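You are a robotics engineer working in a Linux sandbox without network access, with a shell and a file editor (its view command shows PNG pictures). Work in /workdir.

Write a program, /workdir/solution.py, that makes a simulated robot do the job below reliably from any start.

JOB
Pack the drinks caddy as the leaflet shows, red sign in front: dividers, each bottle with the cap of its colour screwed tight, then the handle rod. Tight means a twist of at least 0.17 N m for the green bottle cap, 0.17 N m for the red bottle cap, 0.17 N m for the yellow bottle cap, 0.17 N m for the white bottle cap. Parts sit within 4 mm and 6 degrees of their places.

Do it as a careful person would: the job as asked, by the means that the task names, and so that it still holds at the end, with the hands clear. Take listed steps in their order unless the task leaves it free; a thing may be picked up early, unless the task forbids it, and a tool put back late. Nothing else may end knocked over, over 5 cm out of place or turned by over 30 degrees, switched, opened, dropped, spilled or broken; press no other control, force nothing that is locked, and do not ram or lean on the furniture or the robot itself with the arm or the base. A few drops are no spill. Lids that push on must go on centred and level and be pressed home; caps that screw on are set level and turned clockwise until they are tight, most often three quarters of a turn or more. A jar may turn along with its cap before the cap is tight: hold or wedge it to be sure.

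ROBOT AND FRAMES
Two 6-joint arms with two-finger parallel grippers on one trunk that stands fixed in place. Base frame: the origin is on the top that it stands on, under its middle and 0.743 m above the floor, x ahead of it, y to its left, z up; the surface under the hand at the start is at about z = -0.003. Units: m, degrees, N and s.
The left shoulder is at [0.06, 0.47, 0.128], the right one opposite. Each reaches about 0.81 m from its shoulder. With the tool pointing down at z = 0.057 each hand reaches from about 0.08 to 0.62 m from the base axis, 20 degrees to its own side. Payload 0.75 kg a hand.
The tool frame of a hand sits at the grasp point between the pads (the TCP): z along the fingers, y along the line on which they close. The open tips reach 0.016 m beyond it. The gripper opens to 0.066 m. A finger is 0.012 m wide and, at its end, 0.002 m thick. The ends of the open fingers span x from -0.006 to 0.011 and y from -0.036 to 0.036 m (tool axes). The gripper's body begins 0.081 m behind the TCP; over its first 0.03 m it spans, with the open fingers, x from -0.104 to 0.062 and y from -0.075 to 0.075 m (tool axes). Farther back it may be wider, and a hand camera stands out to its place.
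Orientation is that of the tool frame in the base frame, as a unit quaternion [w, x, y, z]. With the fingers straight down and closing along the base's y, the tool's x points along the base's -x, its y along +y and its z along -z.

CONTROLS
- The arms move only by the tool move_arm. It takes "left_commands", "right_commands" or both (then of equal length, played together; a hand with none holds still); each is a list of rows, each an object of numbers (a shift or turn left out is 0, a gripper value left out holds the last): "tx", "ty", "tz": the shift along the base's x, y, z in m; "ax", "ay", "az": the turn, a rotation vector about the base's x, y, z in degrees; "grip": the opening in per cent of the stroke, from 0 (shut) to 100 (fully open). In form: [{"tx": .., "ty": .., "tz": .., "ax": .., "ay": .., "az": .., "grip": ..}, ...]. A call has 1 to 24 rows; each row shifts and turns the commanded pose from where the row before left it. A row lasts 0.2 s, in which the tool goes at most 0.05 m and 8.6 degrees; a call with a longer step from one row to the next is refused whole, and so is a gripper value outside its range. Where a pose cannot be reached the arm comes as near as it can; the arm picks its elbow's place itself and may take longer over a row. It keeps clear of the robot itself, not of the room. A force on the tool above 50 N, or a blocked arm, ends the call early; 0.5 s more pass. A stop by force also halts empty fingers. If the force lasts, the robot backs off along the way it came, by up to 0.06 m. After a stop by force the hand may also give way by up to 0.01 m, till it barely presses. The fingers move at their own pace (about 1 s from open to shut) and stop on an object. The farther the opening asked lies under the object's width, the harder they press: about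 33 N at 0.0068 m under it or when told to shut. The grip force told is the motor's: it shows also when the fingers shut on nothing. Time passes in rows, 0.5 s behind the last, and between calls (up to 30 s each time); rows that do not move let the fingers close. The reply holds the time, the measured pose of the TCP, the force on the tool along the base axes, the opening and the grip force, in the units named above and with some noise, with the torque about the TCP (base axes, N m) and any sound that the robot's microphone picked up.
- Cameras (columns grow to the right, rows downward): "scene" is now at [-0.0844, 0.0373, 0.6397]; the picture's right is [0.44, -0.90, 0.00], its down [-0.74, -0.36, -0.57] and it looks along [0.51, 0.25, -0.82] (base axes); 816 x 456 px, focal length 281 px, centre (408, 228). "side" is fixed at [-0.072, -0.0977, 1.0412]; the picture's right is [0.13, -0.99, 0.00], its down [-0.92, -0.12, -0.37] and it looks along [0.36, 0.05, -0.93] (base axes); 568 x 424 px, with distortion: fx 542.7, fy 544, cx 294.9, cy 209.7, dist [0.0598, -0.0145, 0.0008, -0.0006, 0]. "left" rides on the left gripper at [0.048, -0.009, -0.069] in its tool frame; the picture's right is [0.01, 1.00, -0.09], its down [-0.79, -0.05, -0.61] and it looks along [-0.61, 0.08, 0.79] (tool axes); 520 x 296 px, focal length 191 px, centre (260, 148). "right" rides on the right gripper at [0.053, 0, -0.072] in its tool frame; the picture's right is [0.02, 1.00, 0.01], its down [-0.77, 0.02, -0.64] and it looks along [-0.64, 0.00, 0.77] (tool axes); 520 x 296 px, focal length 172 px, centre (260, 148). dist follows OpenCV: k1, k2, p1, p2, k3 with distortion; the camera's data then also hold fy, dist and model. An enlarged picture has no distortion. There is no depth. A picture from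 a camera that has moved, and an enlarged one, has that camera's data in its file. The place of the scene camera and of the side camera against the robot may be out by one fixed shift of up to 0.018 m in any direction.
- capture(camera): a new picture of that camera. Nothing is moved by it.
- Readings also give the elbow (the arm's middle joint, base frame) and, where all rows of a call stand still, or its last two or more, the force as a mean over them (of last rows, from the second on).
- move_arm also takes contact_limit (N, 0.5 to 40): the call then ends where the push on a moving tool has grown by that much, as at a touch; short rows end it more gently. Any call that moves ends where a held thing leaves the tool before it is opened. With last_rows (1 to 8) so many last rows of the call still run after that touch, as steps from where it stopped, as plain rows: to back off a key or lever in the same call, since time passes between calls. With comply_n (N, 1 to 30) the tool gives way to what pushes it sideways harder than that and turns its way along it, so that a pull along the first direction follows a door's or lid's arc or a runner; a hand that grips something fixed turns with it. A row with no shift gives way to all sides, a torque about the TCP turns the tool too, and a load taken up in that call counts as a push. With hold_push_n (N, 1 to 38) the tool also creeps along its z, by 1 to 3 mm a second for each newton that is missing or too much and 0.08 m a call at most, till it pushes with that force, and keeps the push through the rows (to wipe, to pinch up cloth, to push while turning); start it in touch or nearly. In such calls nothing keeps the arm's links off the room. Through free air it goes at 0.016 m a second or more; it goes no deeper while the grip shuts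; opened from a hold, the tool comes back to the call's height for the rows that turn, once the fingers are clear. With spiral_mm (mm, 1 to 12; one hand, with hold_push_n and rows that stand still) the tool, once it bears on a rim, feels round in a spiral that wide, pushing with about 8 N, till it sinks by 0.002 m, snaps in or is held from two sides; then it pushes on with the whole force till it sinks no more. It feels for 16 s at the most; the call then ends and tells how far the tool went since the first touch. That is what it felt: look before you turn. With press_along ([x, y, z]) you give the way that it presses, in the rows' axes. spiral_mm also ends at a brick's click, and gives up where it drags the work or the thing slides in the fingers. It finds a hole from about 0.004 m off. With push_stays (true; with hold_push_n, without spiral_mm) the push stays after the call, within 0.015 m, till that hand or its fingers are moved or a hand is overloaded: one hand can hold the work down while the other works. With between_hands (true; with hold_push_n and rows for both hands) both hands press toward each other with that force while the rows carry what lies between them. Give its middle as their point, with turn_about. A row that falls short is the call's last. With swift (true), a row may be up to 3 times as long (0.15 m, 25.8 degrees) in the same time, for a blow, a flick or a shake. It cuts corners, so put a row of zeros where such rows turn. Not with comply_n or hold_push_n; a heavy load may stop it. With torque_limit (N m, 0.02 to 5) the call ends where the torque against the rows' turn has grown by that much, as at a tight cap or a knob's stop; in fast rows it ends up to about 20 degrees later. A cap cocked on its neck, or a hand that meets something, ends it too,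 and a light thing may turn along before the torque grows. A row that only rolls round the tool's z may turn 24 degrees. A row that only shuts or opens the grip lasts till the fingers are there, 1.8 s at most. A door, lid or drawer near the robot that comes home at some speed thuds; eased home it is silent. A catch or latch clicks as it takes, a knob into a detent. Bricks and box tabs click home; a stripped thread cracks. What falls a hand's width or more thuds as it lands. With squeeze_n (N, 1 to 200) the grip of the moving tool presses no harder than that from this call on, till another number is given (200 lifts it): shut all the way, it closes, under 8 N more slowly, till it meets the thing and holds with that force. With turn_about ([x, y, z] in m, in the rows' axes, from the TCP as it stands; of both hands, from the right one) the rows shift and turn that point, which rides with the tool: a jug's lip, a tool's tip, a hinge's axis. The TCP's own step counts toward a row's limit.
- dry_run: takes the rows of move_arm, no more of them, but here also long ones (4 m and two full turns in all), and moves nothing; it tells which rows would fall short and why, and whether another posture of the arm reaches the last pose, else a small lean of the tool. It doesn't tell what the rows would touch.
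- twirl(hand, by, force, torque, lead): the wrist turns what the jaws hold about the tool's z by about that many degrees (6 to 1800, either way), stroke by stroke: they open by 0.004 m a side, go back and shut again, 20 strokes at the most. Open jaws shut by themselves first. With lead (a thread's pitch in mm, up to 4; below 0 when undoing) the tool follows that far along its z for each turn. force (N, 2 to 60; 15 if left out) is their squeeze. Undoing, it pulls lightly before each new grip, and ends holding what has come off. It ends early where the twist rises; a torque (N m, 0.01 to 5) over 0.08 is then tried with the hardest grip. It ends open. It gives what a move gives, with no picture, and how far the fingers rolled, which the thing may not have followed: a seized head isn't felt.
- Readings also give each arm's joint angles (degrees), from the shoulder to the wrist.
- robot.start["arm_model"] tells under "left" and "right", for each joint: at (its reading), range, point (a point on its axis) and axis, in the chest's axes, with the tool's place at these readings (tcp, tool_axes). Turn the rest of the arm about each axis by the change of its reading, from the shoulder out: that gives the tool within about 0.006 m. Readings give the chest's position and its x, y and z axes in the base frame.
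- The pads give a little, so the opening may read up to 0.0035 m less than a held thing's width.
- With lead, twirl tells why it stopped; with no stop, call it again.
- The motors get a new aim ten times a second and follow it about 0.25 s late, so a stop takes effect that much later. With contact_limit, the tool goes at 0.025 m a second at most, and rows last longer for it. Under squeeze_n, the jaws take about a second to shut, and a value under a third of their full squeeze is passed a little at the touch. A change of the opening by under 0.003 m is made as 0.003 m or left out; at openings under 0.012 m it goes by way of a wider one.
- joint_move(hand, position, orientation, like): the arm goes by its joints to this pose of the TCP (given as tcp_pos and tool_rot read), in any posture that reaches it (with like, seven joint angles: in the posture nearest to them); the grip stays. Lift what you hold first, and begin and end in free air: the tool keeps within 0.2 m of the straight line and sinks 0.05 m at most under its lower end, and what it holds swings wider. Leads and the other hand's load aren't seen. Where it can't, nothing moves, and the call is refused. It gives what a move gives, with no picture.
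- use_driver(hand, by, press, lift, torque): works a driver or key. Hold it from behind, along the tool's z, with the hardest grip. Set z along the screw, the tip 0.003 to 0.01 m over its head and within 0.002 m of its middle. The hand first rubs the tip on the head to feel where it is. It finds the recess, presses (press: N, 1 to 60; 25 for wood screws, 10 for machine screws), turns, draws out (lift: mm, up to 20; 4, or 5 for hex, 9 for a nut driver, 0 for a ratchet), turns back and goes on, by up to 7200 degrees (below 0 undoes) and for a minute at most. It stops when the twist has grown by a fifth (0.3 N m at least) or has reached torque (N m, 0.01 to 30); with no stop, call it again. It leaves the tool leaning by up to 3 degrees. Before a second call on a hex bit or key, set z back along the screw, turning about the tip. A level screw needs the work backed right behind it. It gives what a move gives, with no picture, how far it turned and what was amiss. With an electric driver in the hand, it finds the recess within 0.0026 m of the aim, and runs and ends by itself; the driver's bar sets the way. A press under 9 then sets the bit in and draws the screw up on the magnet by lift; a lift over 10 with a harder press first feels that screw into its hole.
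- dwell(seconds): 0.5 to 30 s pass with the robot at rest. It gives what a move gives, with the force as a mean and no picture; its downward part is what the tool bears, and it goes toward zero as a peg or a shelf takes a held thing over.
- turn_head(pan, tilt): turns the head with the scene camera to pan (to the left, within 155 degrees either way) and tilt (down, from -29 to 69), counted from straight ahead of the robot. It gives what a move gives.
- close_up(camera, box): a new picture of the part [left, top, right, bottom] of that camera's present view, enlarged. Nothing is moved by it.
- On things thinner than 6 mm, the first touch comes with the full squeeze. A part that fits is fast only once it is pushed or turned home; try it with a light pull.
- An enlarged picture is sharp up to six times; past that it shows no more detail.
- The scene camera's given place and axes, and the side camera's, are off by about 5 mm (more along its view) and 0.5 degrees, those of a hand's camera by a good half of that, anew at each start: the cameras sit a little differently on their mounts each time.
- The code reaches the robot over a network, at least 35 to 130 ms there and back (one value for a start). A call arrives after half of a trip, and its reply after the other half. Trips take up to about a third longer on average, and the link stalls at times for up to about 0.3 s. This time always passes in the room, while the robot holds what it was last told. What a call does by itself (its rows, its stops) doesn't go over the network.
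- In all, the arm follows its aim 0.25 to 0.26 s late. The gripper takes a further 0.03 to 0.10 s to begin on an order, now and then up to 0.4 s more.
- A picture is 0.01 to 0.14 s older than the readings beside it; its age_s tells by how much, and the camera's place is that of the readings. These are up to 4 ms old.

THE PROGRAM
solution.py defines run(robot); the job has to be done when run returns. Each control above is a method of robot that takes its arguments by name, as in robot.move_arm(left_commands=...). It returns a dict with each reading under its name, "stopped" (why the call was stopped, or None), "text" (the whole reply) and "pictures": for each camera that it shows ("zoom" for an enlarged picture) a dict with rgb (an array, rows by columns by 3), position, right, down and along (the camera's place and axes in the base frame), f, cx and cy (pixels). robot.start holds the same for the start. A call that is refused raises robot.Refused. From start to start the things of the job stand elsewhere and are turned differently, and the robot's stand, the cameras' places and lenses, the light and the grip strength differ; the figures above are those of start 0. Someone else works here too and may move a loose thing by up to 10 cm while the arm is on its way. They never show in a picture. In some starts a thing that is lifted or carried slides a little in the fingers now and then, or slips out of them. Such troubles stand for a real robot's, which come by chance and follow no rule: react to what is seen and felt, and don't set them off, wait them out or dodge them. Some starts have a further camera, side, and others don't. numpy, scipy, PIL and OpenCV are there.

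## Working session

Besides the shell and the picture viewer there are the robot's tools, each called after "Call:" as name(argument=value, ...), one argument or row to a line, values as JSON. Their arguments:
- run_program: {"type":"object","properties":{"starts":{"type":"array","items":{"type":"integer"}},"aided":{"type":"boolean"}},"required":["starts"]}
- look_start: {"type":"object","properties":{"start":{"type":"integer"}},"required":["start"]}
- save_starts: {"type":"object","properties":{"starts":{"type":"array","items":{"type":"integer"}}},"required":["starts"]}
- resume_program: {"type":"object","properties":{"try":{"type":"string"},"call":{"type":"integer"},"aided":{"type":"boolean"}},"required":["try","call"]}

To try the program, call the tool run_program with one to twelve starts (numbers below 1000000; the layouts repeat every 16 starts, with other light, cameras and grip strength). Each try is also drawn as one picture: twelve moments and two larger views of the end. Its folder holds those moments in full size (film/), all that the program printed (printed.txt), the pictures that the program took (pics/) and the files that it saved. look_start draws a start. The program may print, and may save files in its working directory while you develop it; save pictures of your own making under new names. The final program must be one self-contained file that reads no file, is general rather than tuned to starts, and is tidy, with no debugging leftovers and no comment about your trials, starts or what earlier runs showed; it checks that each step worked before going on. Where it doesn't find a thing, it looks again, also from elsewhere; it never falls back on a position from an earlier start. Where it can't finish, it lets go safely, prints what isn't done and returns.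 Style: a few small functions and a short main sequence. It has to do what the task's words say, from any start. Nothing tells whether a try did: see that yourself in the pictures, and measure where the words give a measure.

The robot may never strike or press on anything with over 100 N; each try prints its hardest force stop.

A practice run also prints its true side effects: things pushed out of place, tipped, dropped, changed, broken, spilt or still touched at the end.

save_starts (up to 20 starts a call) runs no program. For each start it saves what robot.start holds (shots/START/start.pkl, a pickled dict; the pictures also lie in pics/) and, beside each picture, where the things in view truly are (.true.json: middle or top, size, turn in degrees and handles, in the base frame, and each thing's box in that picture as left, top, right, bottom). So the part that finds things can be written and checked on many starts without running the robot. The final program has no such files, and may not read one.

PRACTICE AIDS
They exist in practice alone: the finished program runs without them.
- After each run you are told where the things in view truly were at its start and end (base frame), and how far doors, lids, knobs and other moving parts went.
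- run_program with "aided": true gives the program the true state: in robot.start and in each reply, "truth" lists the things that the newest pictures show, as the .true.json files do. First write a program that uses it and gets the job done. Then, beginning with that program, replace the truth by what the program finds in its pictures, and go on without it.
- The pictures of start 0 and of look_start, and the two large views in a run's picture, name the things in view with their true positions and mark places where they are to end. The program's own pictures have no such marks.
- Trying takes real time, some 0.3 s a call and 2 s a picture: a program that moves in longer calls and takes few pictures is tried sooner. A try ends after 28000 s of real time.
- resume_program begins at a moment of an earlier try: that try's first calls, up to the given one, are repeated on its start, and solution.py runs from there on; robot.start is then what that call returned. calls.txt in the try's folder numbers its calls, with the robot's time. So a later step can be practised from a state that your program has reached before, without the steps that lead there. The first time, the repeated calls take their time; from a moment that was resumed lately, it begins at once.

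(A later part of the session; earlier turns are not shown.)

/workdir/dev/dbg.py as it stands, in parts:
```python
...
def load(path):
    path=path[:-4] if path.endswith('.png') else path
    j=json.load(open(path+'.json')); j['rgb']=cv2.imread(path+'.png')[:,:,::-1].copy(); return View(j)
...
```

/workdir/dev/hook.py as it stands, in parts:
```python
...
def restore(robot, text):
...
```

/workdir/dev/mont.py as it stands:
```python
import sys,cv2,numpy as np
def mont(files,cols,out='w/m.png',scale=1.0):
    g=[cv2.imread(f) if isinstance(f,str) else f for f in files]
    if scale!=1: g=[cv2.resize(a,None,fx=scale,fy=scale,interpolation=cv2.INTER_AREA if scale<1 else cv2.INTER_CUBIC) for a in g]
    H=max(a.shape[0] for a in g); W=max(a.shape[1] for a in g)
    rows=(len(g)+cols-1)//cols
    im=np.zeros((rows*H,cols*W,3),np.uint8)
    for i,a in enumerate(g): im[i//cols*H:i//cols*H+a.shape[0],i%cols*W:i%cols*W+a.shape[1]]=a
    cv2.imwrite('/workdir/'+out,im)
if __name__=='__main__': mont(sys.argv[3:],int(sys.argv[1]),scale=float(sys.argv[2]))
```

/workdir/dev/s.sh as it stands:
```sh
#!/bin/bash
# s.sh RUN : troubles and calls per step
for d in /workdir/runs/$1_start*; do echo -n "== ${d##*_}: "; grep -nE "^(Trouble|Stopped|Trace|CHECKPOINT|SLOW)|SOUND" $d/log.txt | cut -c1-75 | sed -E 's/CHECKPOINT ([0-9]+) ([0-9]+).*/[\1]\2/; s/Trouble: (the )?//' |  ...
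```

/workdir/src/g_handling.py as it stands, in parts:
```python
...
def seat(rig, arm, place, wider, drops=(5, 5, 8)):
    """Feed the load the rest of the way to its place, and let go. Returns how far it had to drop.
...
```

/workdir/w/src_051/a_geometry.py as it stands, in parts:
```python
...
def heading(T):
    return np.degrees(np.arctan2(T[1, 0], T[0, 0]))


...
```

```bash
cd /workdir; dev/s.sh 053 | sed -E 's/[0-9]+:\[[0-9]+\][0-9]+ //g'; awk '/CHECKPOINT 11/,0' runs/053_start85/log.txt | grep -v "^settle\|roll" | cut -c1-220 | head -70; tail -14 runs/053_start93/log.txt | cut -c1-250
```

```text
== start84: 160:stopped in row 5 (right hand): the held thing left the tool; t 453:fingers missed the rod. 
== start85: 28:caddy does not face the front. 34:caddy is not as expected. 285:fingers do not get round the green bottle. 298:fingers do not get round the green bottle. 311:fingers do not get round the green bottle. 388:fingers missed the green cap. 391:caddy cannot be found. 394:caddy cannot be found. 397:caddy cannot be found. 400:caddy cannot be found. 401:Stopped: giving up on the green cap. Not done: screw tight (green cap), 
== start86: 156:stopped in row 5 (right hand): the held thing left the tool; t 523:rod is not centred. 
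== start87: 
== start88: 278:red cap does not go in. 
== start89: 216:yellow cap is not as expected. 
== start90: 
== start91: 
== start92: 122:yellow bottle is not as expected. 134:stopped in row 4 (right hand): the held thing left the tool; t 162:white bottle is not as expected. 
== start93: 127:fingers missed the yellow bottle. 159:stopped in row 4 (right hand): the held thing left the tool; t 452:rod sticks in its ring. 467:rod sticks in its ring. 
== start94: 22:caddy does not face the front. 
== start95: 31:SLOW travel 9 
CHECKPOINT 11 780 time 873.8
choose caddy 1.21 left at [-62.03   0.    84.54] z [ 0.98  0.   -0.17] x [-0.01  0.17 -0.98] 0.0s
#790 v204 look left caddy 0.65  corr [-18.74  -3.97   0.12] [-1.63  0.55 -1.44] 2s
choose caddy 1.21 left at [-62.03   0.    84.54] z [ 0.98  0.   -0.17] x [-0.01  0.17 -0.98] 0.0s
#792 v205 look left caddy 0.65  corr [ 0.54 -0.92  0.47] [-0.06 -0.25  1.19] 1s
   #797 feed True 1.5,-22.9,-5.3 F4.6 | 2.2,-17.3,-1.4 F4.5 | 1.1,-11.6,-2.3 F5.2 | 0.1,-6.2,-0.3 F4.6 | 0.2,0.5,0.1 F4.5 turn [0.02 0.12 0.14]
grip 31.6
choose green bottle 0.38 right at [ -1.27   0.8  114.86] z [ 0.  0. -1.] x [-0.43 -0.9   0.  ] 0.0s
#802 v206 look right green bottle 0.52  corr [0.54 4.44 1.26] [ 2.15 -1.22  0.04] 2s
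choose green bottle 0.33 right at [ -1.27   0.8  114.86] z [ 0.  0. -1.] x [-0.4  -0.91  0.01] 0.0s
#804 v207 look right green bottle 0.51  corr [ 0.44 -0.69  0.26] [0.03 0.17 0.57] 2s
   #808 feed False 0.9,-1.4,-28.5 F2.4 | -0.8,-0.5,-21.3 F3.2 | -0.8,0.2,-15.2 F2.5 | -0.6,-0.1,-13.8 F12.0 turn [-0.33  0.02  0.17]
Trouble: the fingers do not get round the green bottle.
#822 v208 caddy [187.06 -39.52  -6.23] -85.6 moved [0.54 0.23 0.  ] [-0.01 -0.14 -0.33] None
choose caddy 1.21 left at [-62.03   0.    84.54] z [ 0.98  0.   -0.17] x [-0.01  0.17 -0.98] 0.0s
#826 v209 look left caddy 0.64  corr [-1.52  0.84 -0.71] [ 0.5   0.28 -0.27] 1s
choose caddy 1.21 left at [-62.03   0.    84.54] z [ 0.98  0.   -0.17] x [-0.01  0.17 -0.98] 0.0s
#828 v210 look left caddy 0.64  corr [ 0.97 -0.31  0.64] [-0.29 -0.2   0.45] 1s
   #833 feed True 0.9,-22.9,-3.6 F5.0 | -0.4,-16.1,-3.9 F5.0 | 2.0,-10.2,-1.1 F4.7 | -0.3,-4.7,-1.3 F5.1 | 0.5,0.1,0.2 F4.5 turn [-0.08 -0.37 -0.05]
grip 31.6
choose green bottle 0.14 right at [ -1.27   0.8  114.86] z [ 0.  0. -1.] x [-0.43 -0.9   0.  ] 0.0s
#838 v211 look right green bottle 0.52  corr [-0.56  0.43  0.32] [-0.06 -0.28 -0.54] 3s
choose green bottle 0.17 right at [ -1.27   0.8  114.86] z [ 0.  0. -1.] x [-0.4  -0.92  0.  ] 0.0s
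#840 v212 look right green bottle 0.50  corr [-0.24 -0.75 -0.34] [0.12 0.1  0.58] 2s
   #845 feed False -0.4,-1.4,-25.1 F3.1 | -0.7,0.2,-19.4 F2.6 | -0.6,-1.0,-14.8 F6.7 | -0.6,-1.1,-14.5 F12.5 | -0.5,-1.1,-14.4 F17.6 turn [-0.88  0.02  0.05]
Trouble: the fingers do not get round the green bottle.
#859 v213 caddy [187.25 -39.42  -6.18] -85.9 moved [0.18 0.1  0.04] [ 0.03 -0.03 -0.32] None
choose caddy 1.21 left at [-62.03   0.    84.54] z [ 0.98  0.   -0.17] x [-0.01  0.17 -0.98] 0.0s
#863 v214 look left caddy 0.65  corr [-2.31 -0.72 -2.19] [-0.55 -0.02  0.47] 1s
choose caddy 1.21 left at [-62.03   0.    84.54] z [ 0.98  0.   -0.17] x [-0.01  0.17 -0.98] 0.0s
#865 v215 look left caddy 0.67  corr [1.04 0.33 1.88] [0.08 0.03 1.3 ] 1s
   #870 feed True 1.3,-21.4,-4.1 F4.0 | -0.3,-17.3,-2.7 F4.3 | 0.4,-11.7,-2.6 F4.4 | -0.0,-5.8,0.4 F4.1 | 0.5,1.1,0.4 F5.1 turn [0.06 0.03 0.13]
grip 31.8
choose green bottle 0.07 right at [  1.22  -0.87 114.86] z [ 0.  0. -1.] x [0.44 0.9  0.  ] 0.0s
#875 v216 look right green bottle 0.57  corr [-0.68 -0.12 -1.  ] [-0.06  0.44 -0.35] 1s
choose green bottle 0.00 right at [ -1.22   0.87 114.86] z [ 0.  0. -1.] x [-0.37 -0.93 -0.  ] 0.0s
#881 v217 look right green bottle 0.50  corr [0.48 0.37 0.82] [ 0.01 -0.42  0.62] 1s
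   #887 feed False 0.3,0.9,-34.5 F0.8 | 0.2,0.5,-28.1 F0.0 | -0.7,-0.5,-24.5 F1.5 | -0.5,-0.2,-19.3 F3.1 | -0.4,0.4,-14.5 F5.5 | -0.2,-0.6,-14.2 F14.3 turn [-0.44 -0.08 -0.11]
Trouble: the fingers do not get round the green bottle.
#901 v218 caddy [187.96 -39.43  -6.16] -86.7 moved [ 0.71 -0.01  0.02] [-0.09 -0.04 -0.84] None
choose caddy 1.21 left at [-62.03   0.    84.54] z [ 0.98  0.   -0.17] x [-0.    0.17 -0.98] 0.0s
#905 v219 look left caddy 0.66  corr [ 0.8   0.88 -1.05] [ 0.54  0.21 -2.64] 1s
choose caddy 1.21 left at [-62.03   0.    84.54] z [ 0.98  0.   -0.17] x [-0.    0.17 -0.98] 0.0s
#907 v220 look left caddy 0.65  corr [ 1.1  -0.27  1.42] [-0.08 -0.24  0.34] 1s
   #912 feed True -0.2,-23.9,-3.4 F3.9 | 0.3,-17.4,-3.7 F4.8 | 0.9,-12.3,-0.6 F4.7 | 0.4,-5.7,-2.2 F5.1 | -0.2,-0.4,-0.1 F5.1 turn [-0.12  0.03  0.22]
grip 31.6
choose green bottle 0.15 right at [  1.08  -1.04 114.86] z [ 0.  0. -1.] x [0.45 0.89 0.  ] 0.0s
#917 v221 look right green bottle 0.59  corr [-0.01 -0.68 -0.7 ] [-0.21  0.36 -0.8 ] 2s
choose green bottle 0.23 right at [  1.08  -1.04 114.86] z [ 0.  0. -1.] x [0.45 0.89 0.  ] 0.0s
#919 v222 look right green bottle 0.68  corr [ 0.06 -0.08  1.06] [ 0.12 -0.01  0.4 ] 1s
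   #925 feed True -2.0,0.1,-26.1 F2.6 | 0.6,-0.2,-20.9 F2.6 | 0.5,-0.2,-14.1 F3.2 | 0.6,0.2,-9.5 F2.6 | 0.5,-0.2,-6.2 F2.7 | 0.7,0.5,0.4 F2.3 turn [0.23 0.02 0.01]
grip 0.0
Trouble: the fingers missed the green cap.
RELOCATE [('caddy', True)] False [0. 0. 0.] [0. 0. 0.] 8s
#1180 v223 caddy [187.96 -39.43  -6.16] -86.7 moved [0. 0. 0.] [0. 0. 0.] None
Trouble: the caddy cannot be found.
RELOCATE [('caddy', True)] False [0. 0. 0.] [0. 0. 0.] 9s
#1183 v224 caddy [187.96 -39.43  -6.16] -86.7 moved [0. 0. 0.] [0. 0. 0.] None
Trouble: the caddy cannot be found.
RELOCATE [('caddy', True)] False [0. 0. 0.] [0. 0. 0.] 9s
#1186 v225 caddy [187.96 -39.43  -6.16] -86.7 moved [0. 0. 0.] [0. 0. 0.] None
Trouble: the caddy cannot be found.
RELOCATE [('caddy', True)] False [0. 0. 0.] [0. 0. 0.] 9s
#1189 v226 caddy [187.96 -39.43  -6.16] -86.7 moved [0. 0. 0.] [0. 0. 0.] None
Trouble: the caddy cannot be found.
Stopped: giving up on the green cap. Not done: screw tight (green cap), screw tight (red cap), screw tight (yellow cap), screw tight (white cap), straighten (green bottle), straighten (red bottle), straighten (yellow bot
   #1815 feed True -1.1,-7.8,3.3 F7.2 | 0.0,-3.4,2.9 F7.9 | -0.2,0.1,2.7 F7.9 turn [-0.43  0.03  0.06]
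#1817 v298 look left caddy 0.61 load 0.75 est [-48.89  -0.1  170.41   0.29] corr [-0.11 -0.57  0.22] [ 0.12  0.   -0.02] 5s
   #1821 feed True -0.9,-5.3,4.3 F-7.0 | 0.1,-2.9,3.6 F-1.3 | -0.1,-1.7,1.1 F6.7 | -0.0,2.4,-4.2 F9.5 turn [ 0.51 -0.01 -0.05]
#1823 v300 look left caddy 0.59 load 0.78 est [-30.95   0.17 173.75   0.16] corr [ 0.06 -0.34  0.69] [ 0.52 -0.06  0.23] 3s
   #1824 feed True 0.5,0.6,-3.8 F8.3 turn [0.8  0.05 0.17]
#1826 v302 look left caddy 0.59 load 0.79 est [-25.86  -0.21 173.84  -0.12] corr [0.04 0.25 0.11] [0.16 0.1  0.02] 4s
   #1830 feed True 0.2,-8.8,-1.9 F8.8 | -0.5,-5.1,-0.8 F8.1 | -0.3,-1.3,0.1 F8.7 | 0.6,2.2,0.3 F8.5 turn [0.16 0.   0.08]
#1832 v304 look left caddy 0.58 load 0.77 est [-10.66  -0.42 171.06   0.25] corr [0.11 0.06 0.42] [0.02 0.12 0.27] 5s
#1834 v306 look left caddy 0.58 load 0.78 est [-10.62  -0.33 171.09   0.24] corr [ 0.14 -0.01 -0.11] [-0.03  0.1   0.01] 7s
   #1837 feed True -0.8,-7.3,1.3 F8.5 | -0.7,-4.4,0.2 F9.1 | -0.1,-0.4,0.1 F8.9 turn [ 0.1  -0.23  0.02]
#1839 v308 look left caddy 0.59 load 0.71 est [  0.3   -0.49 171.3    0.62] corr [-0.13 -0.23  0.15] [-0.08 -0.06  0.56] 3s
#1844 v310 look left rod 0.71  corr [-0.5   0.59  0.26] [-0.39 -0.36 -0.04] 3s
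DONE est [  0.12  -0.7  170.56   0.96] 351s
CHECKPOINT 20 1844 time 1974.3
```

View /workdir/runs/053_start85/film.png

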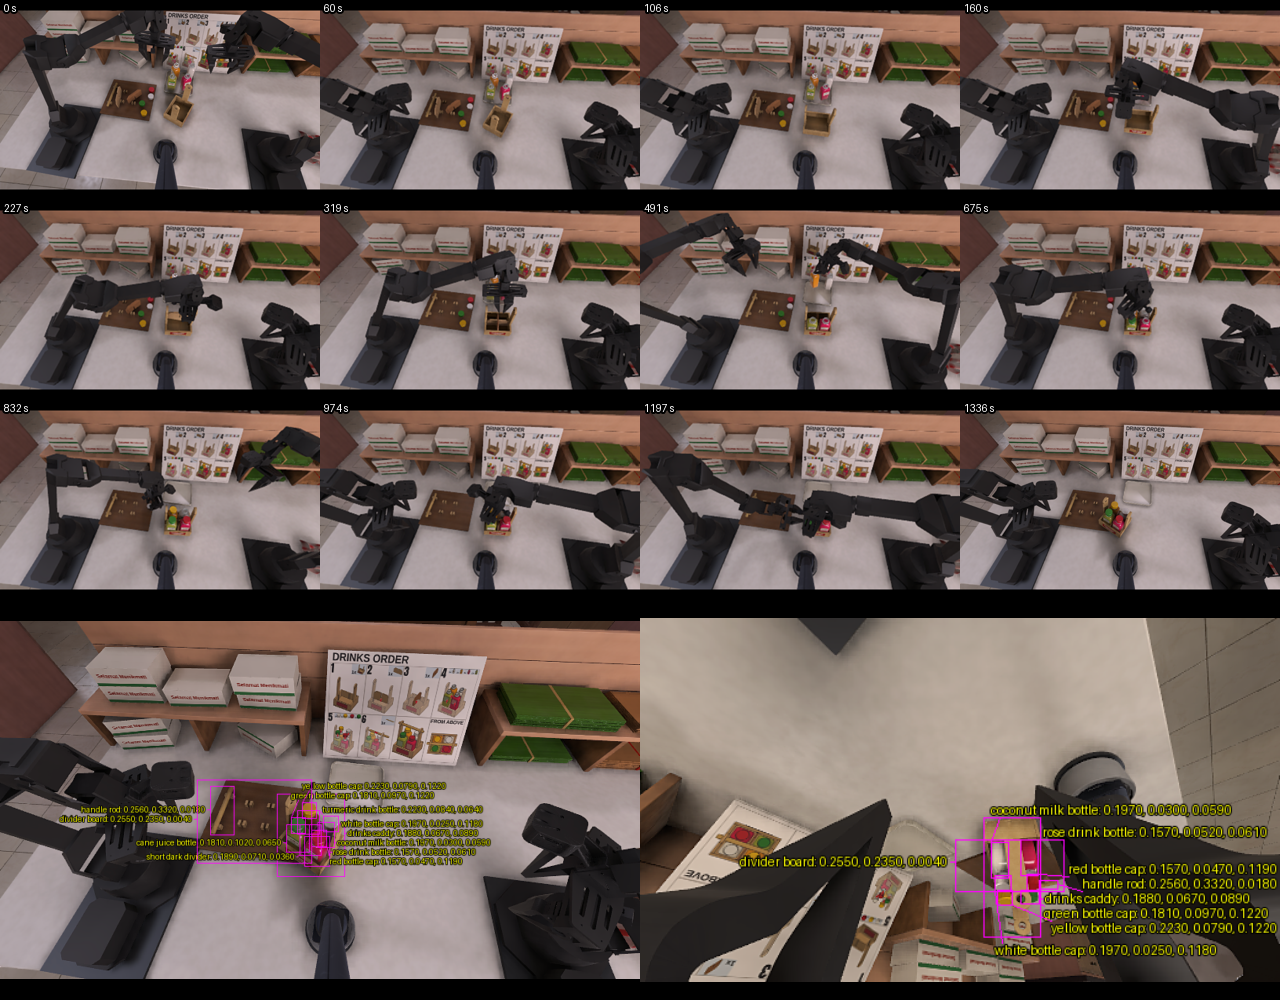

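```bash
cd /workdir; P=runs/053_start85; awk '/CHECKPOINT 7/,/CHECKPOINT 11/' $P/log.txt | grep -E "DONE|ALIAS|green"| cut -c1-200 | tail -16; awk '/#925/,/grip 0.0/' $P/log.txt | cut -c1-100 | tr '\n' ';' | cut -c1-3500; python3 dev/mont.py 2 0.85 $P/v207*.jpg $P/v222*.jpg runs/053_start93/v309*.jpg runs/053_start93/v310*.jpg
```

```text
choose green cap 0.66 left at [ 0.    0.   11.95] z [ 0.  0. -1.] x [-0.63 -0.77  0.  ] 0.3s
#553 v140 look left green cap 0.72  corr [ 1.78 -5.03  4.09] [ 0.19 -0.93 -1.51] 2s
choose green cap 0.68 left at [ 0.    0.   11.95] z [ 0.  0. -1.] x [-0.63 -0.77  0.  ] 1.6s
#557 v141 look left green cap 0.78  corr [-0.91  0.55  0.61] [0.07 0.33 0.12] 2s
#578 v145 look left green bottle 0.69 load 0.60 est [-27.92 -23.35 165.03  76.17] corr [-0.52  0.5  -0.11] [0.19 0.13 0.13] 7s
#584 v147 look left green bottle 0.72 load 0.59 est [-27.87 -24.58 139.72  77.5 ] corr [ 0.05 -0.41  0.59] [-0.02 -0.09 -0.19] 5s
#588 v149 look left green bottle 0.71 load 0.57 est [-28.75 -23.64 134.14  77.19] corr [0.35 0.14 0.05] [ 0.04  0.1  -0.09] 5s
#597 v153 look left green bottle 0.75 load 0.62 est [-28.13 -24.28 123.55  77.41] corr [ 0.12 -0.14  0.17] [ 0.03  0.12 -0.03] 4s
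#603 v155 look left green cap 0.66  corr [-0.59 -0.31 -0.42] [ 0.02 -0.43  0.37] 3s
DONE est [-31.36 -27.62 122.73  77.56] 129s
DONE est [ 30.   -23.19 122.17   1.39] 101s
DONE est [-28.36  21.68 121.77  59.59] 131s
DONE est [ 27.84  23.33 121.97  14.15] 106s
   #925 feed True -2.0,0.1,-26.1 F2.6 | 0.6,-0.2,-20.9 F2.6 | 0.5,-0.2,-14.1 F3.2 | 0.6,0.2,-9.5 F2.;settle 5 [ 5.7 -0.5  1.9] from [0.5 0.6 0.4 0.3 0.1 9. ];settle 7 [10.1 -0.9  2.1] from [ 5.9 -0.   2.   0.7  1.3  7.6];settle 16 [14.8 -3.2  2.2] from [11.8 -1.2  2.1  1.   2.1  6.3];settle 16 [24.5 -7.6  3.5] from [23.6 -7.3  2.2  0.2  3.2  4.1];   roll 10 0.32;   roll 0 0.13;   roll 0 0.13;settle 16 [29.3 -6.9  3.1] from [28.7 -5.5  3.3  1.   2.7  4. ];   roll 2.5 0.21;   roll 2.5 0.24;   roll 2.5 0.29;   roll 0 0.22;   roll 0 0.21;   roll 0 0.13;   roll 2.5 0.33;   roll 0 0.18;   roll 2.5 0.19;   roll 2.5 0.23;   roll 2.5 0.24;   roll 2.5 0.19;   roll 2.5 0.30;   roll 0 0.15;   roll 0 0.18;   roll 0 0.13;   roll 2.5 0.31;   roll 0 0.25;   roll 0 0.21;   roll 0 0.20;   roll 2.5 0.28;   roll 2.5 0.35;   roll 0 0.20;   roll 0 0.18;   roll 0 0.19;   roll 2.5 0.33;   roll 0 0.23;   roll 0 0.19;   roll 0 0.17;   roll 2.5 0.31;   roll 0 0.23;   roll 0 0.18;   roll 0 0.14;   roll 2.5 0.26;   roll 2.5 0.30;   roll 0 0.18;   roll 0 0.17;   roll 0 0.15;   roll -40.0 -0.49;settle 16 [30.9 -7.5  2.9] from [36.8 -1.4  2.6  1.8  2.1  6.3];   roll 2.5 0.13;   roll 2.5 0.14;   roll 2.5 0.19;   roll 2.5 0.24;   roll 2.5 0.21;   roll 2.5 0.20;   roll 2.5 0.26;   roll 2.5 0.23;   roll 2.5 0.23;   roll 2.5 0.22;settle 16 [35.5 -7.2  0.8] from [33.1 -7.2  2.2 -0.2  2.7  3.9];   roll -40.0 -0.19;settle 16 [38.6 -7.  -0.8] from [38.5 -5.5 -0.7  0.5  2.   4.1];   roll -40 -0.62;settle 10 [60.4 -7.   1.8] from [56.6 -3.5  0.7  1.5  1.8  5.1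];grip 0.0;
```

View /workdir/w/m.png

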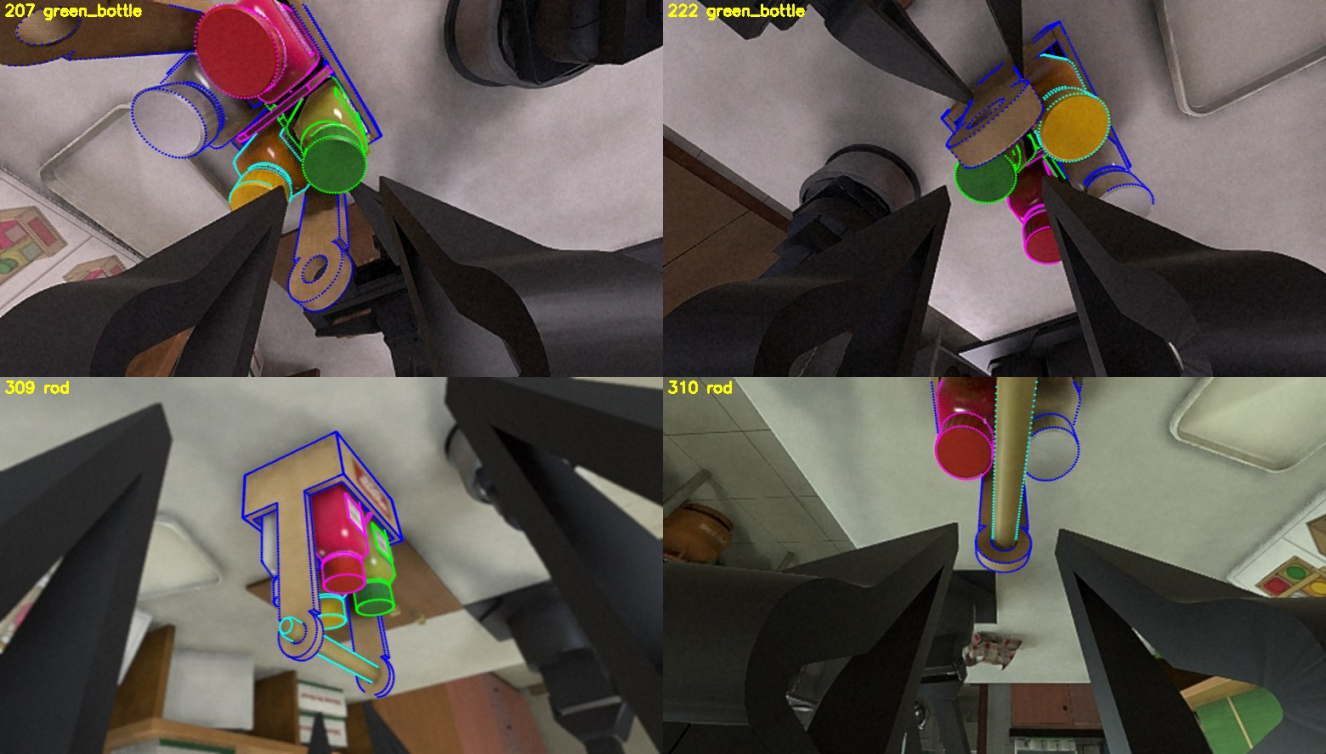

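```bash
cd /workdir; cat dev/lib.py | head -60; cat > dev/t58.py <<'E'
exec(open('/workdir/dev/lib.py').read())
import builtins; P=builtins.print
for k in (153,155,204,205,206,207,211,212,216,217,221,222):
    d=pickle.load(open(f'/workdir/runs/053_start85/k{k}.pkl','rb'))
    rig=restore(None,d['after']); b=rig.parts['green bottle']; c=rig.parts['green cap']; a=rig.right
    P(k,d['args'][:2],'bottle',b.seat[:3,3]*1000,round(heading(b.seat),1),'cap',c.seat[:3,3]*1000,'err',a.error[0]*1000,a.error[1],'open',a.opening, 'cam',a.camera.seat[:3,3]*1000 if k==222 else '')
    if k in(207,217): cv2.imwrite(f'/workdir/w/x{k}.png',cv2.imdecode(d['shots'][-1]['rgb'],1)[:190,160:370,::-1])
E
python3 dev/t58.py; python3 - <<'E'
import cv2,numpy as np
a=cv2.resize(cv2.imread('/workdir/w/x207.png'),None,fx=3,fy=3,interpolation=cv2.INTER_CUBIC)
b=cv2.resize(cv2.imread('/workdir/runs/053_start85/v207_green_bottle.jpg')[:285,240:555],None,fx=2,fy=2,interpolation=cv2.INTER_CUBIC)
cv2.imwrite('/workdir/w/m.png',np.hstack([a,b]))
E
```

```text
import glob,pickle,sys,os
src=''.join(open(f).read() for f in sorted(glob.glob('/workdir/src/*.py')))+open('/workdir/dev/hook.py').read()
exec(compile(src,'solution','exec'))
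def overlay(view,bodies,others=(),k=1.0,tag=''):
    im = cv2.resize(view.rgb[:, :, ::-1].copy(), None, fx=k, fy=k, interpolation=cv2.INTER_CUBIC)
    for n, b in enumerate(bodies):
        for p in view.project(b.world(b.shape.points[view.edges(b, [*bodies, *others])])):
            cv2.circle(im, tuple(np.int32(((p + 0.5) * k - 0.5) * 16)), 10, [(255, 0, 0), (0, 255, 0), (255, 0, 255), (255, 255, 0)][n % 4], -1, cv2.LINE_AA, 4)
    cv2.putText(im, tag, (5, 18), 0, 0.6, (0, 255, 255), 2)
    return im
sys.path.insert(0,'/workdir/dev')
from mont import mont
import json
def fake(n, canonical=True):
    class Rb: start=pickle.load(open(f'/workdir/shots/{n}/start.pkl','rb'))
    rig=Rig(Rb); truth={}
    for f in glob.glob(f'/workdir/shots/{n}/pics/*.true.json'):
        d=json.load(open(f)); d=d if isinstance(d,list) else d['things']
        truth.update({t['name']:t for t in d})
    for k,b in true_bodies(truth.values()).items():
        p=rig.parts[k]; p.T,p.scale,p.known=b.T,b.scale,True
    if canonical: rig.caddy.T=raised(CADDY_SPOT,rig.caddy.T[2,3])
    for a in rig.arms: a.seat=pose((0.2,0.36*a.side,0.27),rot(0,0,-75*a.side)@DOWN)
    return rig
def replay(f, which='before'):
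    d=pickle.load(open(f,'rb')); shots=[{**s,'rgb':cv2.imdecode(s['rgb'],1)} for s in d['shots']]
    class Rb:
        def close_up(self,**k): return {'stopped':None,'pictures':{'zoom':shots[-1 if k['camera']==d['args'][0] else 0]}}
    rig=restore(Rb(), d[which]); rig.state['truth']=d['truth'] or []
    arm=getattr(rig,d['args'][0]); other=[a for a in rig.arms if a is not arm][0]
    views=[View(s,a.camera,[x.hand() for x in rig.arms]) for s,a in zip(shots[::-1],(arm,other))]
    return rig,arm,rig.parts[d['args'][1]],views,d
153 ('left', 'green bottle') bottle [-28.28 -24.95   7.88] -177.8 cap [ 2.45 -0.32 18.95] err [1.89 6.27 1.54] [ 0.46 -4.35  4.14] open 66.0 cam 
155 ('left', 'green cap') bottle [-28.28 -24.95   7.88] -177.8 cap [  3.13   3.12 106.89] err [1.89 6.27 1.54] [ 0.47 -4.35  4.14] open 66.0 cam 
204 ('left', 'caddy') bottle [-28.28 -24.95   7.88] -177.8 cap [  3.13   3.12 106.89] err [-4.54 -1.13 -3.1 ] [-2.56 -2.64  4.63] open 66.0 cam 
205 ('left', 'caddy') bottle [-28.28 -24.95   7.88] -177.8 cap [  3.13   3.12 106.89] err [-4.54 -1.13 -3.1 ] [-2.56 -2.64  4.63] open 66.0 cam 
206 ('right', 'green bottle') bottle [-29.65 -24.98   6.51] -176.4 cap [  3.13   3.12 106.89] err [-4.    3.31 -1.84] [-0.46 -3.95  4.59] open 40.9 cam 
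207 ('right', 'green bottle') bottle [-29.14 -24.94   7.09] -177.7 cap [  3.13   3.12 106.89] err [-3.56  2.62 -1.58] [-0.4  -3.79  5.15] open 40.9 cam 
211 ('right', 'green bottle') bottle [-30.18 -25.14   5.92] -175.9 cap [  3.13   3.12 106.89] err [-4.12  3.04 -1.25] [-0.49 -4.06  4.62] open 40.9 cam 
212 ('right', 'green bottle') bottle [-29.39 -24.71   6.76] -174.7 cap [  3.13   3.12 106.89] err [-4.36  2.3  -1.59] [-0.35 -3.97  5.19] open 40.9 cam 
216 ('right', 'green bottle') bottle [-29.86 -22.66   7.11] -170.5 cap [  3.13   3.12 106.89] err [-5.04  2.17 -2.59] [-0.4  -3.53  4.84] open 40.9 cam 
217 ('right', 'green bottle') bottle [-29.57 -23.65   6.9 ] -166.0 cap [  3.13   3.12 106.89] err [-4.56  2.54 -1.77] [-0.39 -3.96  5.46] open 40.9 cam 
221 ('right', 'green bottle') bottle [-30.43 -22.79   6.66] -166.3 cap [  3.13   3.12 106.89] err [-4.57  1.86 -2.47] [-0.61 -3.59  4.66] open 40.699999999999996 cam 
222 ('right', 'green bottle') bottle [-30.15 -23.     6.74] -165.6 cap [  3.13   3.12 106.89] err [-4.51  1.78 -1.41] [-0.48 -3.6   5.06] open 40.699999999999996 cam [ 56.7    7.86 -69.74]
```

View /workdir/w/m.png

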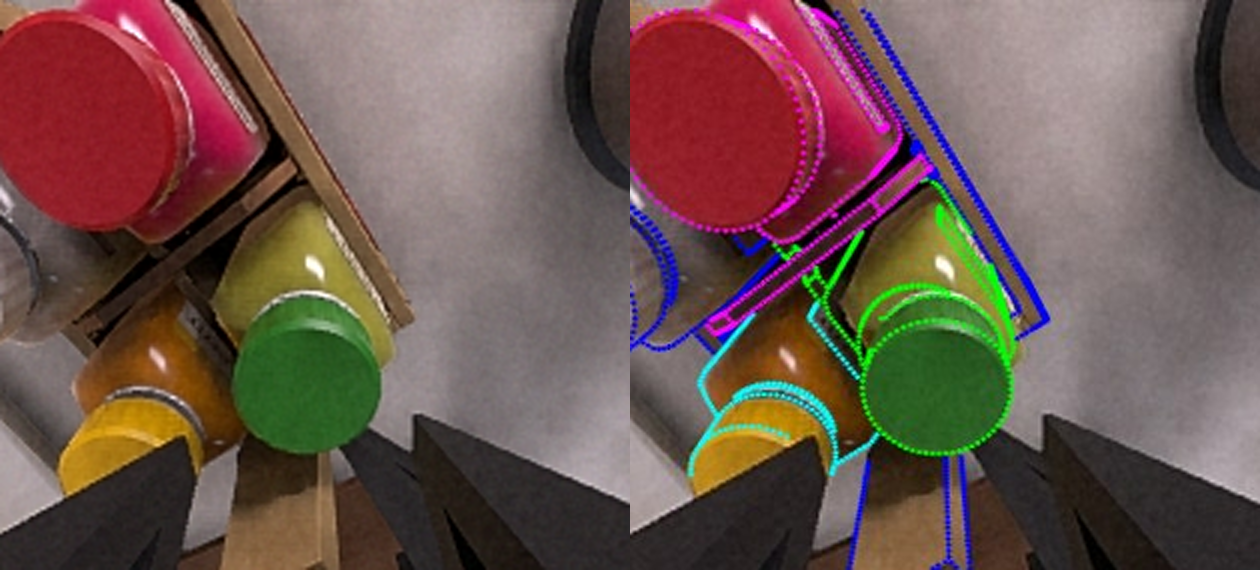

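```bash
cd /workdir; ls runs/053_start93 | grep -v "^[vk][0-9]\|^cp_"; ls runs/053_start93/pics | sort -n | tail -4;  ls runs/053_start93/film | tail -8; python3 - <<'E'
import glob,re,collections,numpy as np
C=collections.Counter(); R=[]
for f in sorted(glob.glob('runs/0[45][1368]_start*/log.txt')):
    s=open(f).read()
    if 'CHECKPOINT 11' not in s or 'CHECKPOINT 15' not in s: continue
    s=s.split('CHECKPOINT 11')[1]
    for m in re.finditer(r'choose (\w+) bottle .* x \[\s*([-\d.]+)\s+([-\d.]+)',s): C[m[1],float(m[3])>0]+=1
    r=[np.linalg.norm(np.array(m[1].split(),float)) for m in re.finditer(r'settle \d+ \[([^]]*)\] from',s.split('CHECKPOINT 15')[0])]
    R.append(round(max(r),1))
print(C); print(sorted(R))
E
cat src/c_vision.py | sed -n '/^def fit/,$p'
```

```text
calls.txt
film
film.png
log.txt
pics
printed.txt
solution.py
1910_zoom.json
1910_zoom.png
1916_zoom.json
1916_zoom.png
04_291s.png
05_449s.png
06_701s.png
07_871s.png
08_1073s.png
09_1318s.png
10_1621s.png
11_1985s.png
Counter({('green', False): 188, ('red', True): 159, ('white', False): 152, ('yellow', False): 128, ('red', False): 31, ('yellow', True): 14, ('green', True): 5})
[np.float64(5.3), np.float64(5.5), np.float64(6.0), np.float64(6.1), np.float64(6.2), np.float64(6.2), np.float64(6.5), np.float64(6.5), np.float64(6.7), np.float64(6.7), np.float64(6.9), np.float64(6.9), np.float64(7.0), np.float64(7.1), np.float64(7.1), np.float64(7.2), np.float64(7.2), np.float64(7.2), np.float64(7.2), np.float64(7.3), np.float64(7.3), np.float64(7.3), np.float64(7.4), np.float64(7.4), np.float64(7.5), np.float64(7.7), np.float64(7.7), np.float64(7.7), np.float64(7.8), np.float64(7.8), np.float64(7.8), np.float64(7.8), np.float64(7.9), np.float64(8.1), np.float64(8.1), np.float64(8.2), np.float64(8.2), np.float64(8.3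), np.float64(8.3), np.float64(8.3), np.float64(8.6), np.float64(8.7), np.float64(9.0), np.float64(9.2), np.float64(9.5), np.float64(9.7)]
def fit(views, bodies, free, others=(), sigmas=(3, 2, 1.3, 1), scale_sd=0.0, moved=()):
    """Move the free things till the bodies' edges lie on those in the pictures.

    free maps each thing to six standard deviations (mm, degrees) of its pose; moved tells by how many it has left that already.
    Returns the share of the visible edges that the pictures show, of each body with its riders and of "all".
    """
    things = list(free)
    sd = np.r_[np.ravel([free[t] for t in things]), scale_sd]
    moved = np.pad(moved, (0, len(sd) - len(moved)))
    for sigma in sigmas:
        seen = [(v, b, v.edges(b, [*bodies, *others])) for v in views for b in bodies]
        for _ in range(2):
            A, y, tally = np.eye(len(sd)), -moved, {b: np.zeros(2) for b in bodies}
            for view, body, index in (s for s in seen if len(s[2])):
                X, uv, way, length = view.trace(body, index)
                offset, weight = view.nearest_edges(uv, way, sigma)
                tally[body] += weight @ length, length.sum()
                across, T = way[:, ::-1] * (-1, 1), view.T
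                g = np.c_[across * view.f, -((uv - view.centre) * across).sum(1)] @ T[:3, :3].T
                g /= ((X - T[:3, 3]) @ T[:3, 2])[:, None]
                J = np.zeros((len(X), len(sd)))
                J[:, -1] = (g * (X - body.T[:3, 3])).sum(1)
                for k, thing in enumerate(things):
                    if body.rides(thing) != view.rides(thing):
                        F = thing.frame()
                        R = F[:3, :3] * (1 if body.rides(thing) else -1)
                        J[:, 6 * k:6 * k + 6] = np.c_[g @ R * MM, np.radians(np.cross(X - F[:3, 3], g)) @ R]
                J, weight = J * sd, weight * length / (2 * sigma ** 2)
                A, y = A + J.T @ (J * weight[:, None]), y + J.T @ (weight * offset)
            step = np.linalg.solve(A, y)
            moved += step
            for thing, change in zip(things, (sd * step)[:-1].reshape(-1, 1, 6)):
                thing.T = motions_of(thing, change)[0] @ thing.T
            for body in bodies:
                body.scale *= 1 + scale_sd * step[-1]
    sums = {key: sum(tally[b] for b in bodies if key == "all" or b.rides(key)) for key in [*bodies, "all"]}
    return {key: found / (total + 3) for key, (found, total) in sums.items()}


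def resolve(views, body, others):
    """Of the poses in which a body looks much the same, take one that clearly has more edges seen and fewer missed."""
    def tally(T):
        body.T, found, total = T, 0, 1
        fit(views, [body], {body: [1, 1, 1, 0.1, 0.1, 5]}, others, (1.5,))
        for view in views:
            _, uv, way, length = view.trace(body, view.edges(body, others))
            if len(uv):
                found, total = found + length @ view.nearest_edges(uv, way, 1)[1], total + length.sum()
        return found, total, body.T

    if body.aliases and not body.fallen():
        start = body.T
        found, total, _ = tally(start)
        gains = [(min(f - found / total * t, f - found - 0.35 * (t - total)), T)
                 for f, t, T in (tally(start @ alias) for alias in body.aliases)]
        body.T = max([(1.2, start), *gains], key=lambda gain: gain[0])[1]


class Outline:
    """A sample of the edges that a view shows of some bodies, to try many small motions on."""

    def __init__(self, view, bodies, others=(), count=160):
        traces = [view.trace(b, view.edges(b, [*bodies, *others])) for b in bodies]
        X, _, way, length = (np.concatenate(column) for column in zip(*traces))
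        direction = np.round(np.degrees(np.arctan2(way[:, 1], way[:, 0])) / 22.5).astype(int) % 8
        weight = length / np.sqrt(np.bincount(direction, length)[direction] + 3)
        pick = np.searchsorted(np.cumsum(weight), np.linspace(0.001, 0.999, count * (len(X) > 8)) * weight.sum())
        self.view, self.points, self.direction = view, X[pick], direction[pick]

    def scores(self, motions, maps):
        return self.view.sample(maps, self.direction, self.points, motions)


def motions_of(thing, changes):
    """The motions (4 x 4) that shift a thing and turn it about its origin by rows of mm and degrees."""
    origin, axes = thing.frame()[:3, 3], thing.frame()[:3, :3]
    motions = np.tile(np.eye(4), (len(changes), 1, 1))
    motions[:, :3, :3] = Rotation.from_rotvec(changes[:, 3:] @ axes.T, degrees=True).as_matrix()
    motions[:, :3, 3] = origin - motions[:, :3, :3] @ origin + changes[:, :3] @ axes.T * MM
    return motions


def peaks(scores, places, apart, count):
    """Indices of the best scores whose places lie apart from each other."""
    scores, found = np.array(scores, float), []
    while len(found) < count and np.isfinite(scores).any():
        found.append(scores.argmax())
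        scores[norm(places - places[found[-1]], axis=1) < apart] = -np.inf
    return found


def search(thing, sd, views, bodies, others=()):
    """Move one thing to where the pictures agree best, within a few standard deviations (mm, degrees). Returns how many."""
    outlines = [o for view in views for o in [Outline(view, bodies, others)] if o.points.size]
    random, steps = np.random.default_rng(0), np.zeros((1, 6))

    def motions(steps):
        return inv(motions_of(thing, steps * sd)) if views[0].rides(thing) else motions_of(thing, steps * sd)

    spreads = [norm(o.view.pixels(o.points, motions(random.normal(size=(50, 6)))).std(0), axis=0).mean() for o in outlines]
    for width, count, keep in ((1.3, 5000, 8), (0.4, 500, 5), (0.15, 500, 1)) if outlines else ():
        steps = (steps[:, None] + width * random.normal(size=(count, 6))).reshape(-1, 6)
        scores = np.mean([o.scores(motions(steps), o.view.closeness(int(np.clip(spread * width ** 0.6 / 7, 2, 12))))
                          for o, spread in zip(outlines, spreads)], axis=0)
        places = np.hstack([o.view.pixels(o.points[::20], motions(steps)).reshape(len(steps), -1) for o in outlines])
        steps = steps[peaks(scores - 0.002 * (steps ** 2).sum(1), places, 0.8 * norm(spreads), keep)]
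    thing.T = motions_of(thing, steps * sd)[0] @ thing.T
    return steps[0]


def match(thing, sd, views, bodies, others, widths=(0, 1, 1.7, 3)):
    """Fit one thing, searching ever more widely till the pictures show most of the bodies' edges. Returns that share.

    A fit counts less the farther it lies from the expected pose.
    """
    start, frame, results = thing.T, thing.frame(), []
    for width in widths:
        thing.T = start
        moved = search(thing, width * np.array(sd), views, bodies, others) if width else ()
        share = fit(views, bodies, {thing: max(width, 1) * np.array(sd)}, others, moved=moved)["all"]
        change = inv(frame) @ thing.T @ inv(start) @ frame
        surprise = norm(np.r_[change[:3, 3] / MM, rotvec(change)] / np.maximum(sd, 0.1))
        results.append((share - min(0.002 * surprise ** 2, 0.1), share, thing.T))
        if results[-1][0] > 0.58:
            break
    _, share, thing.T = max(results, key=lambda result: result[0])
    return share
```

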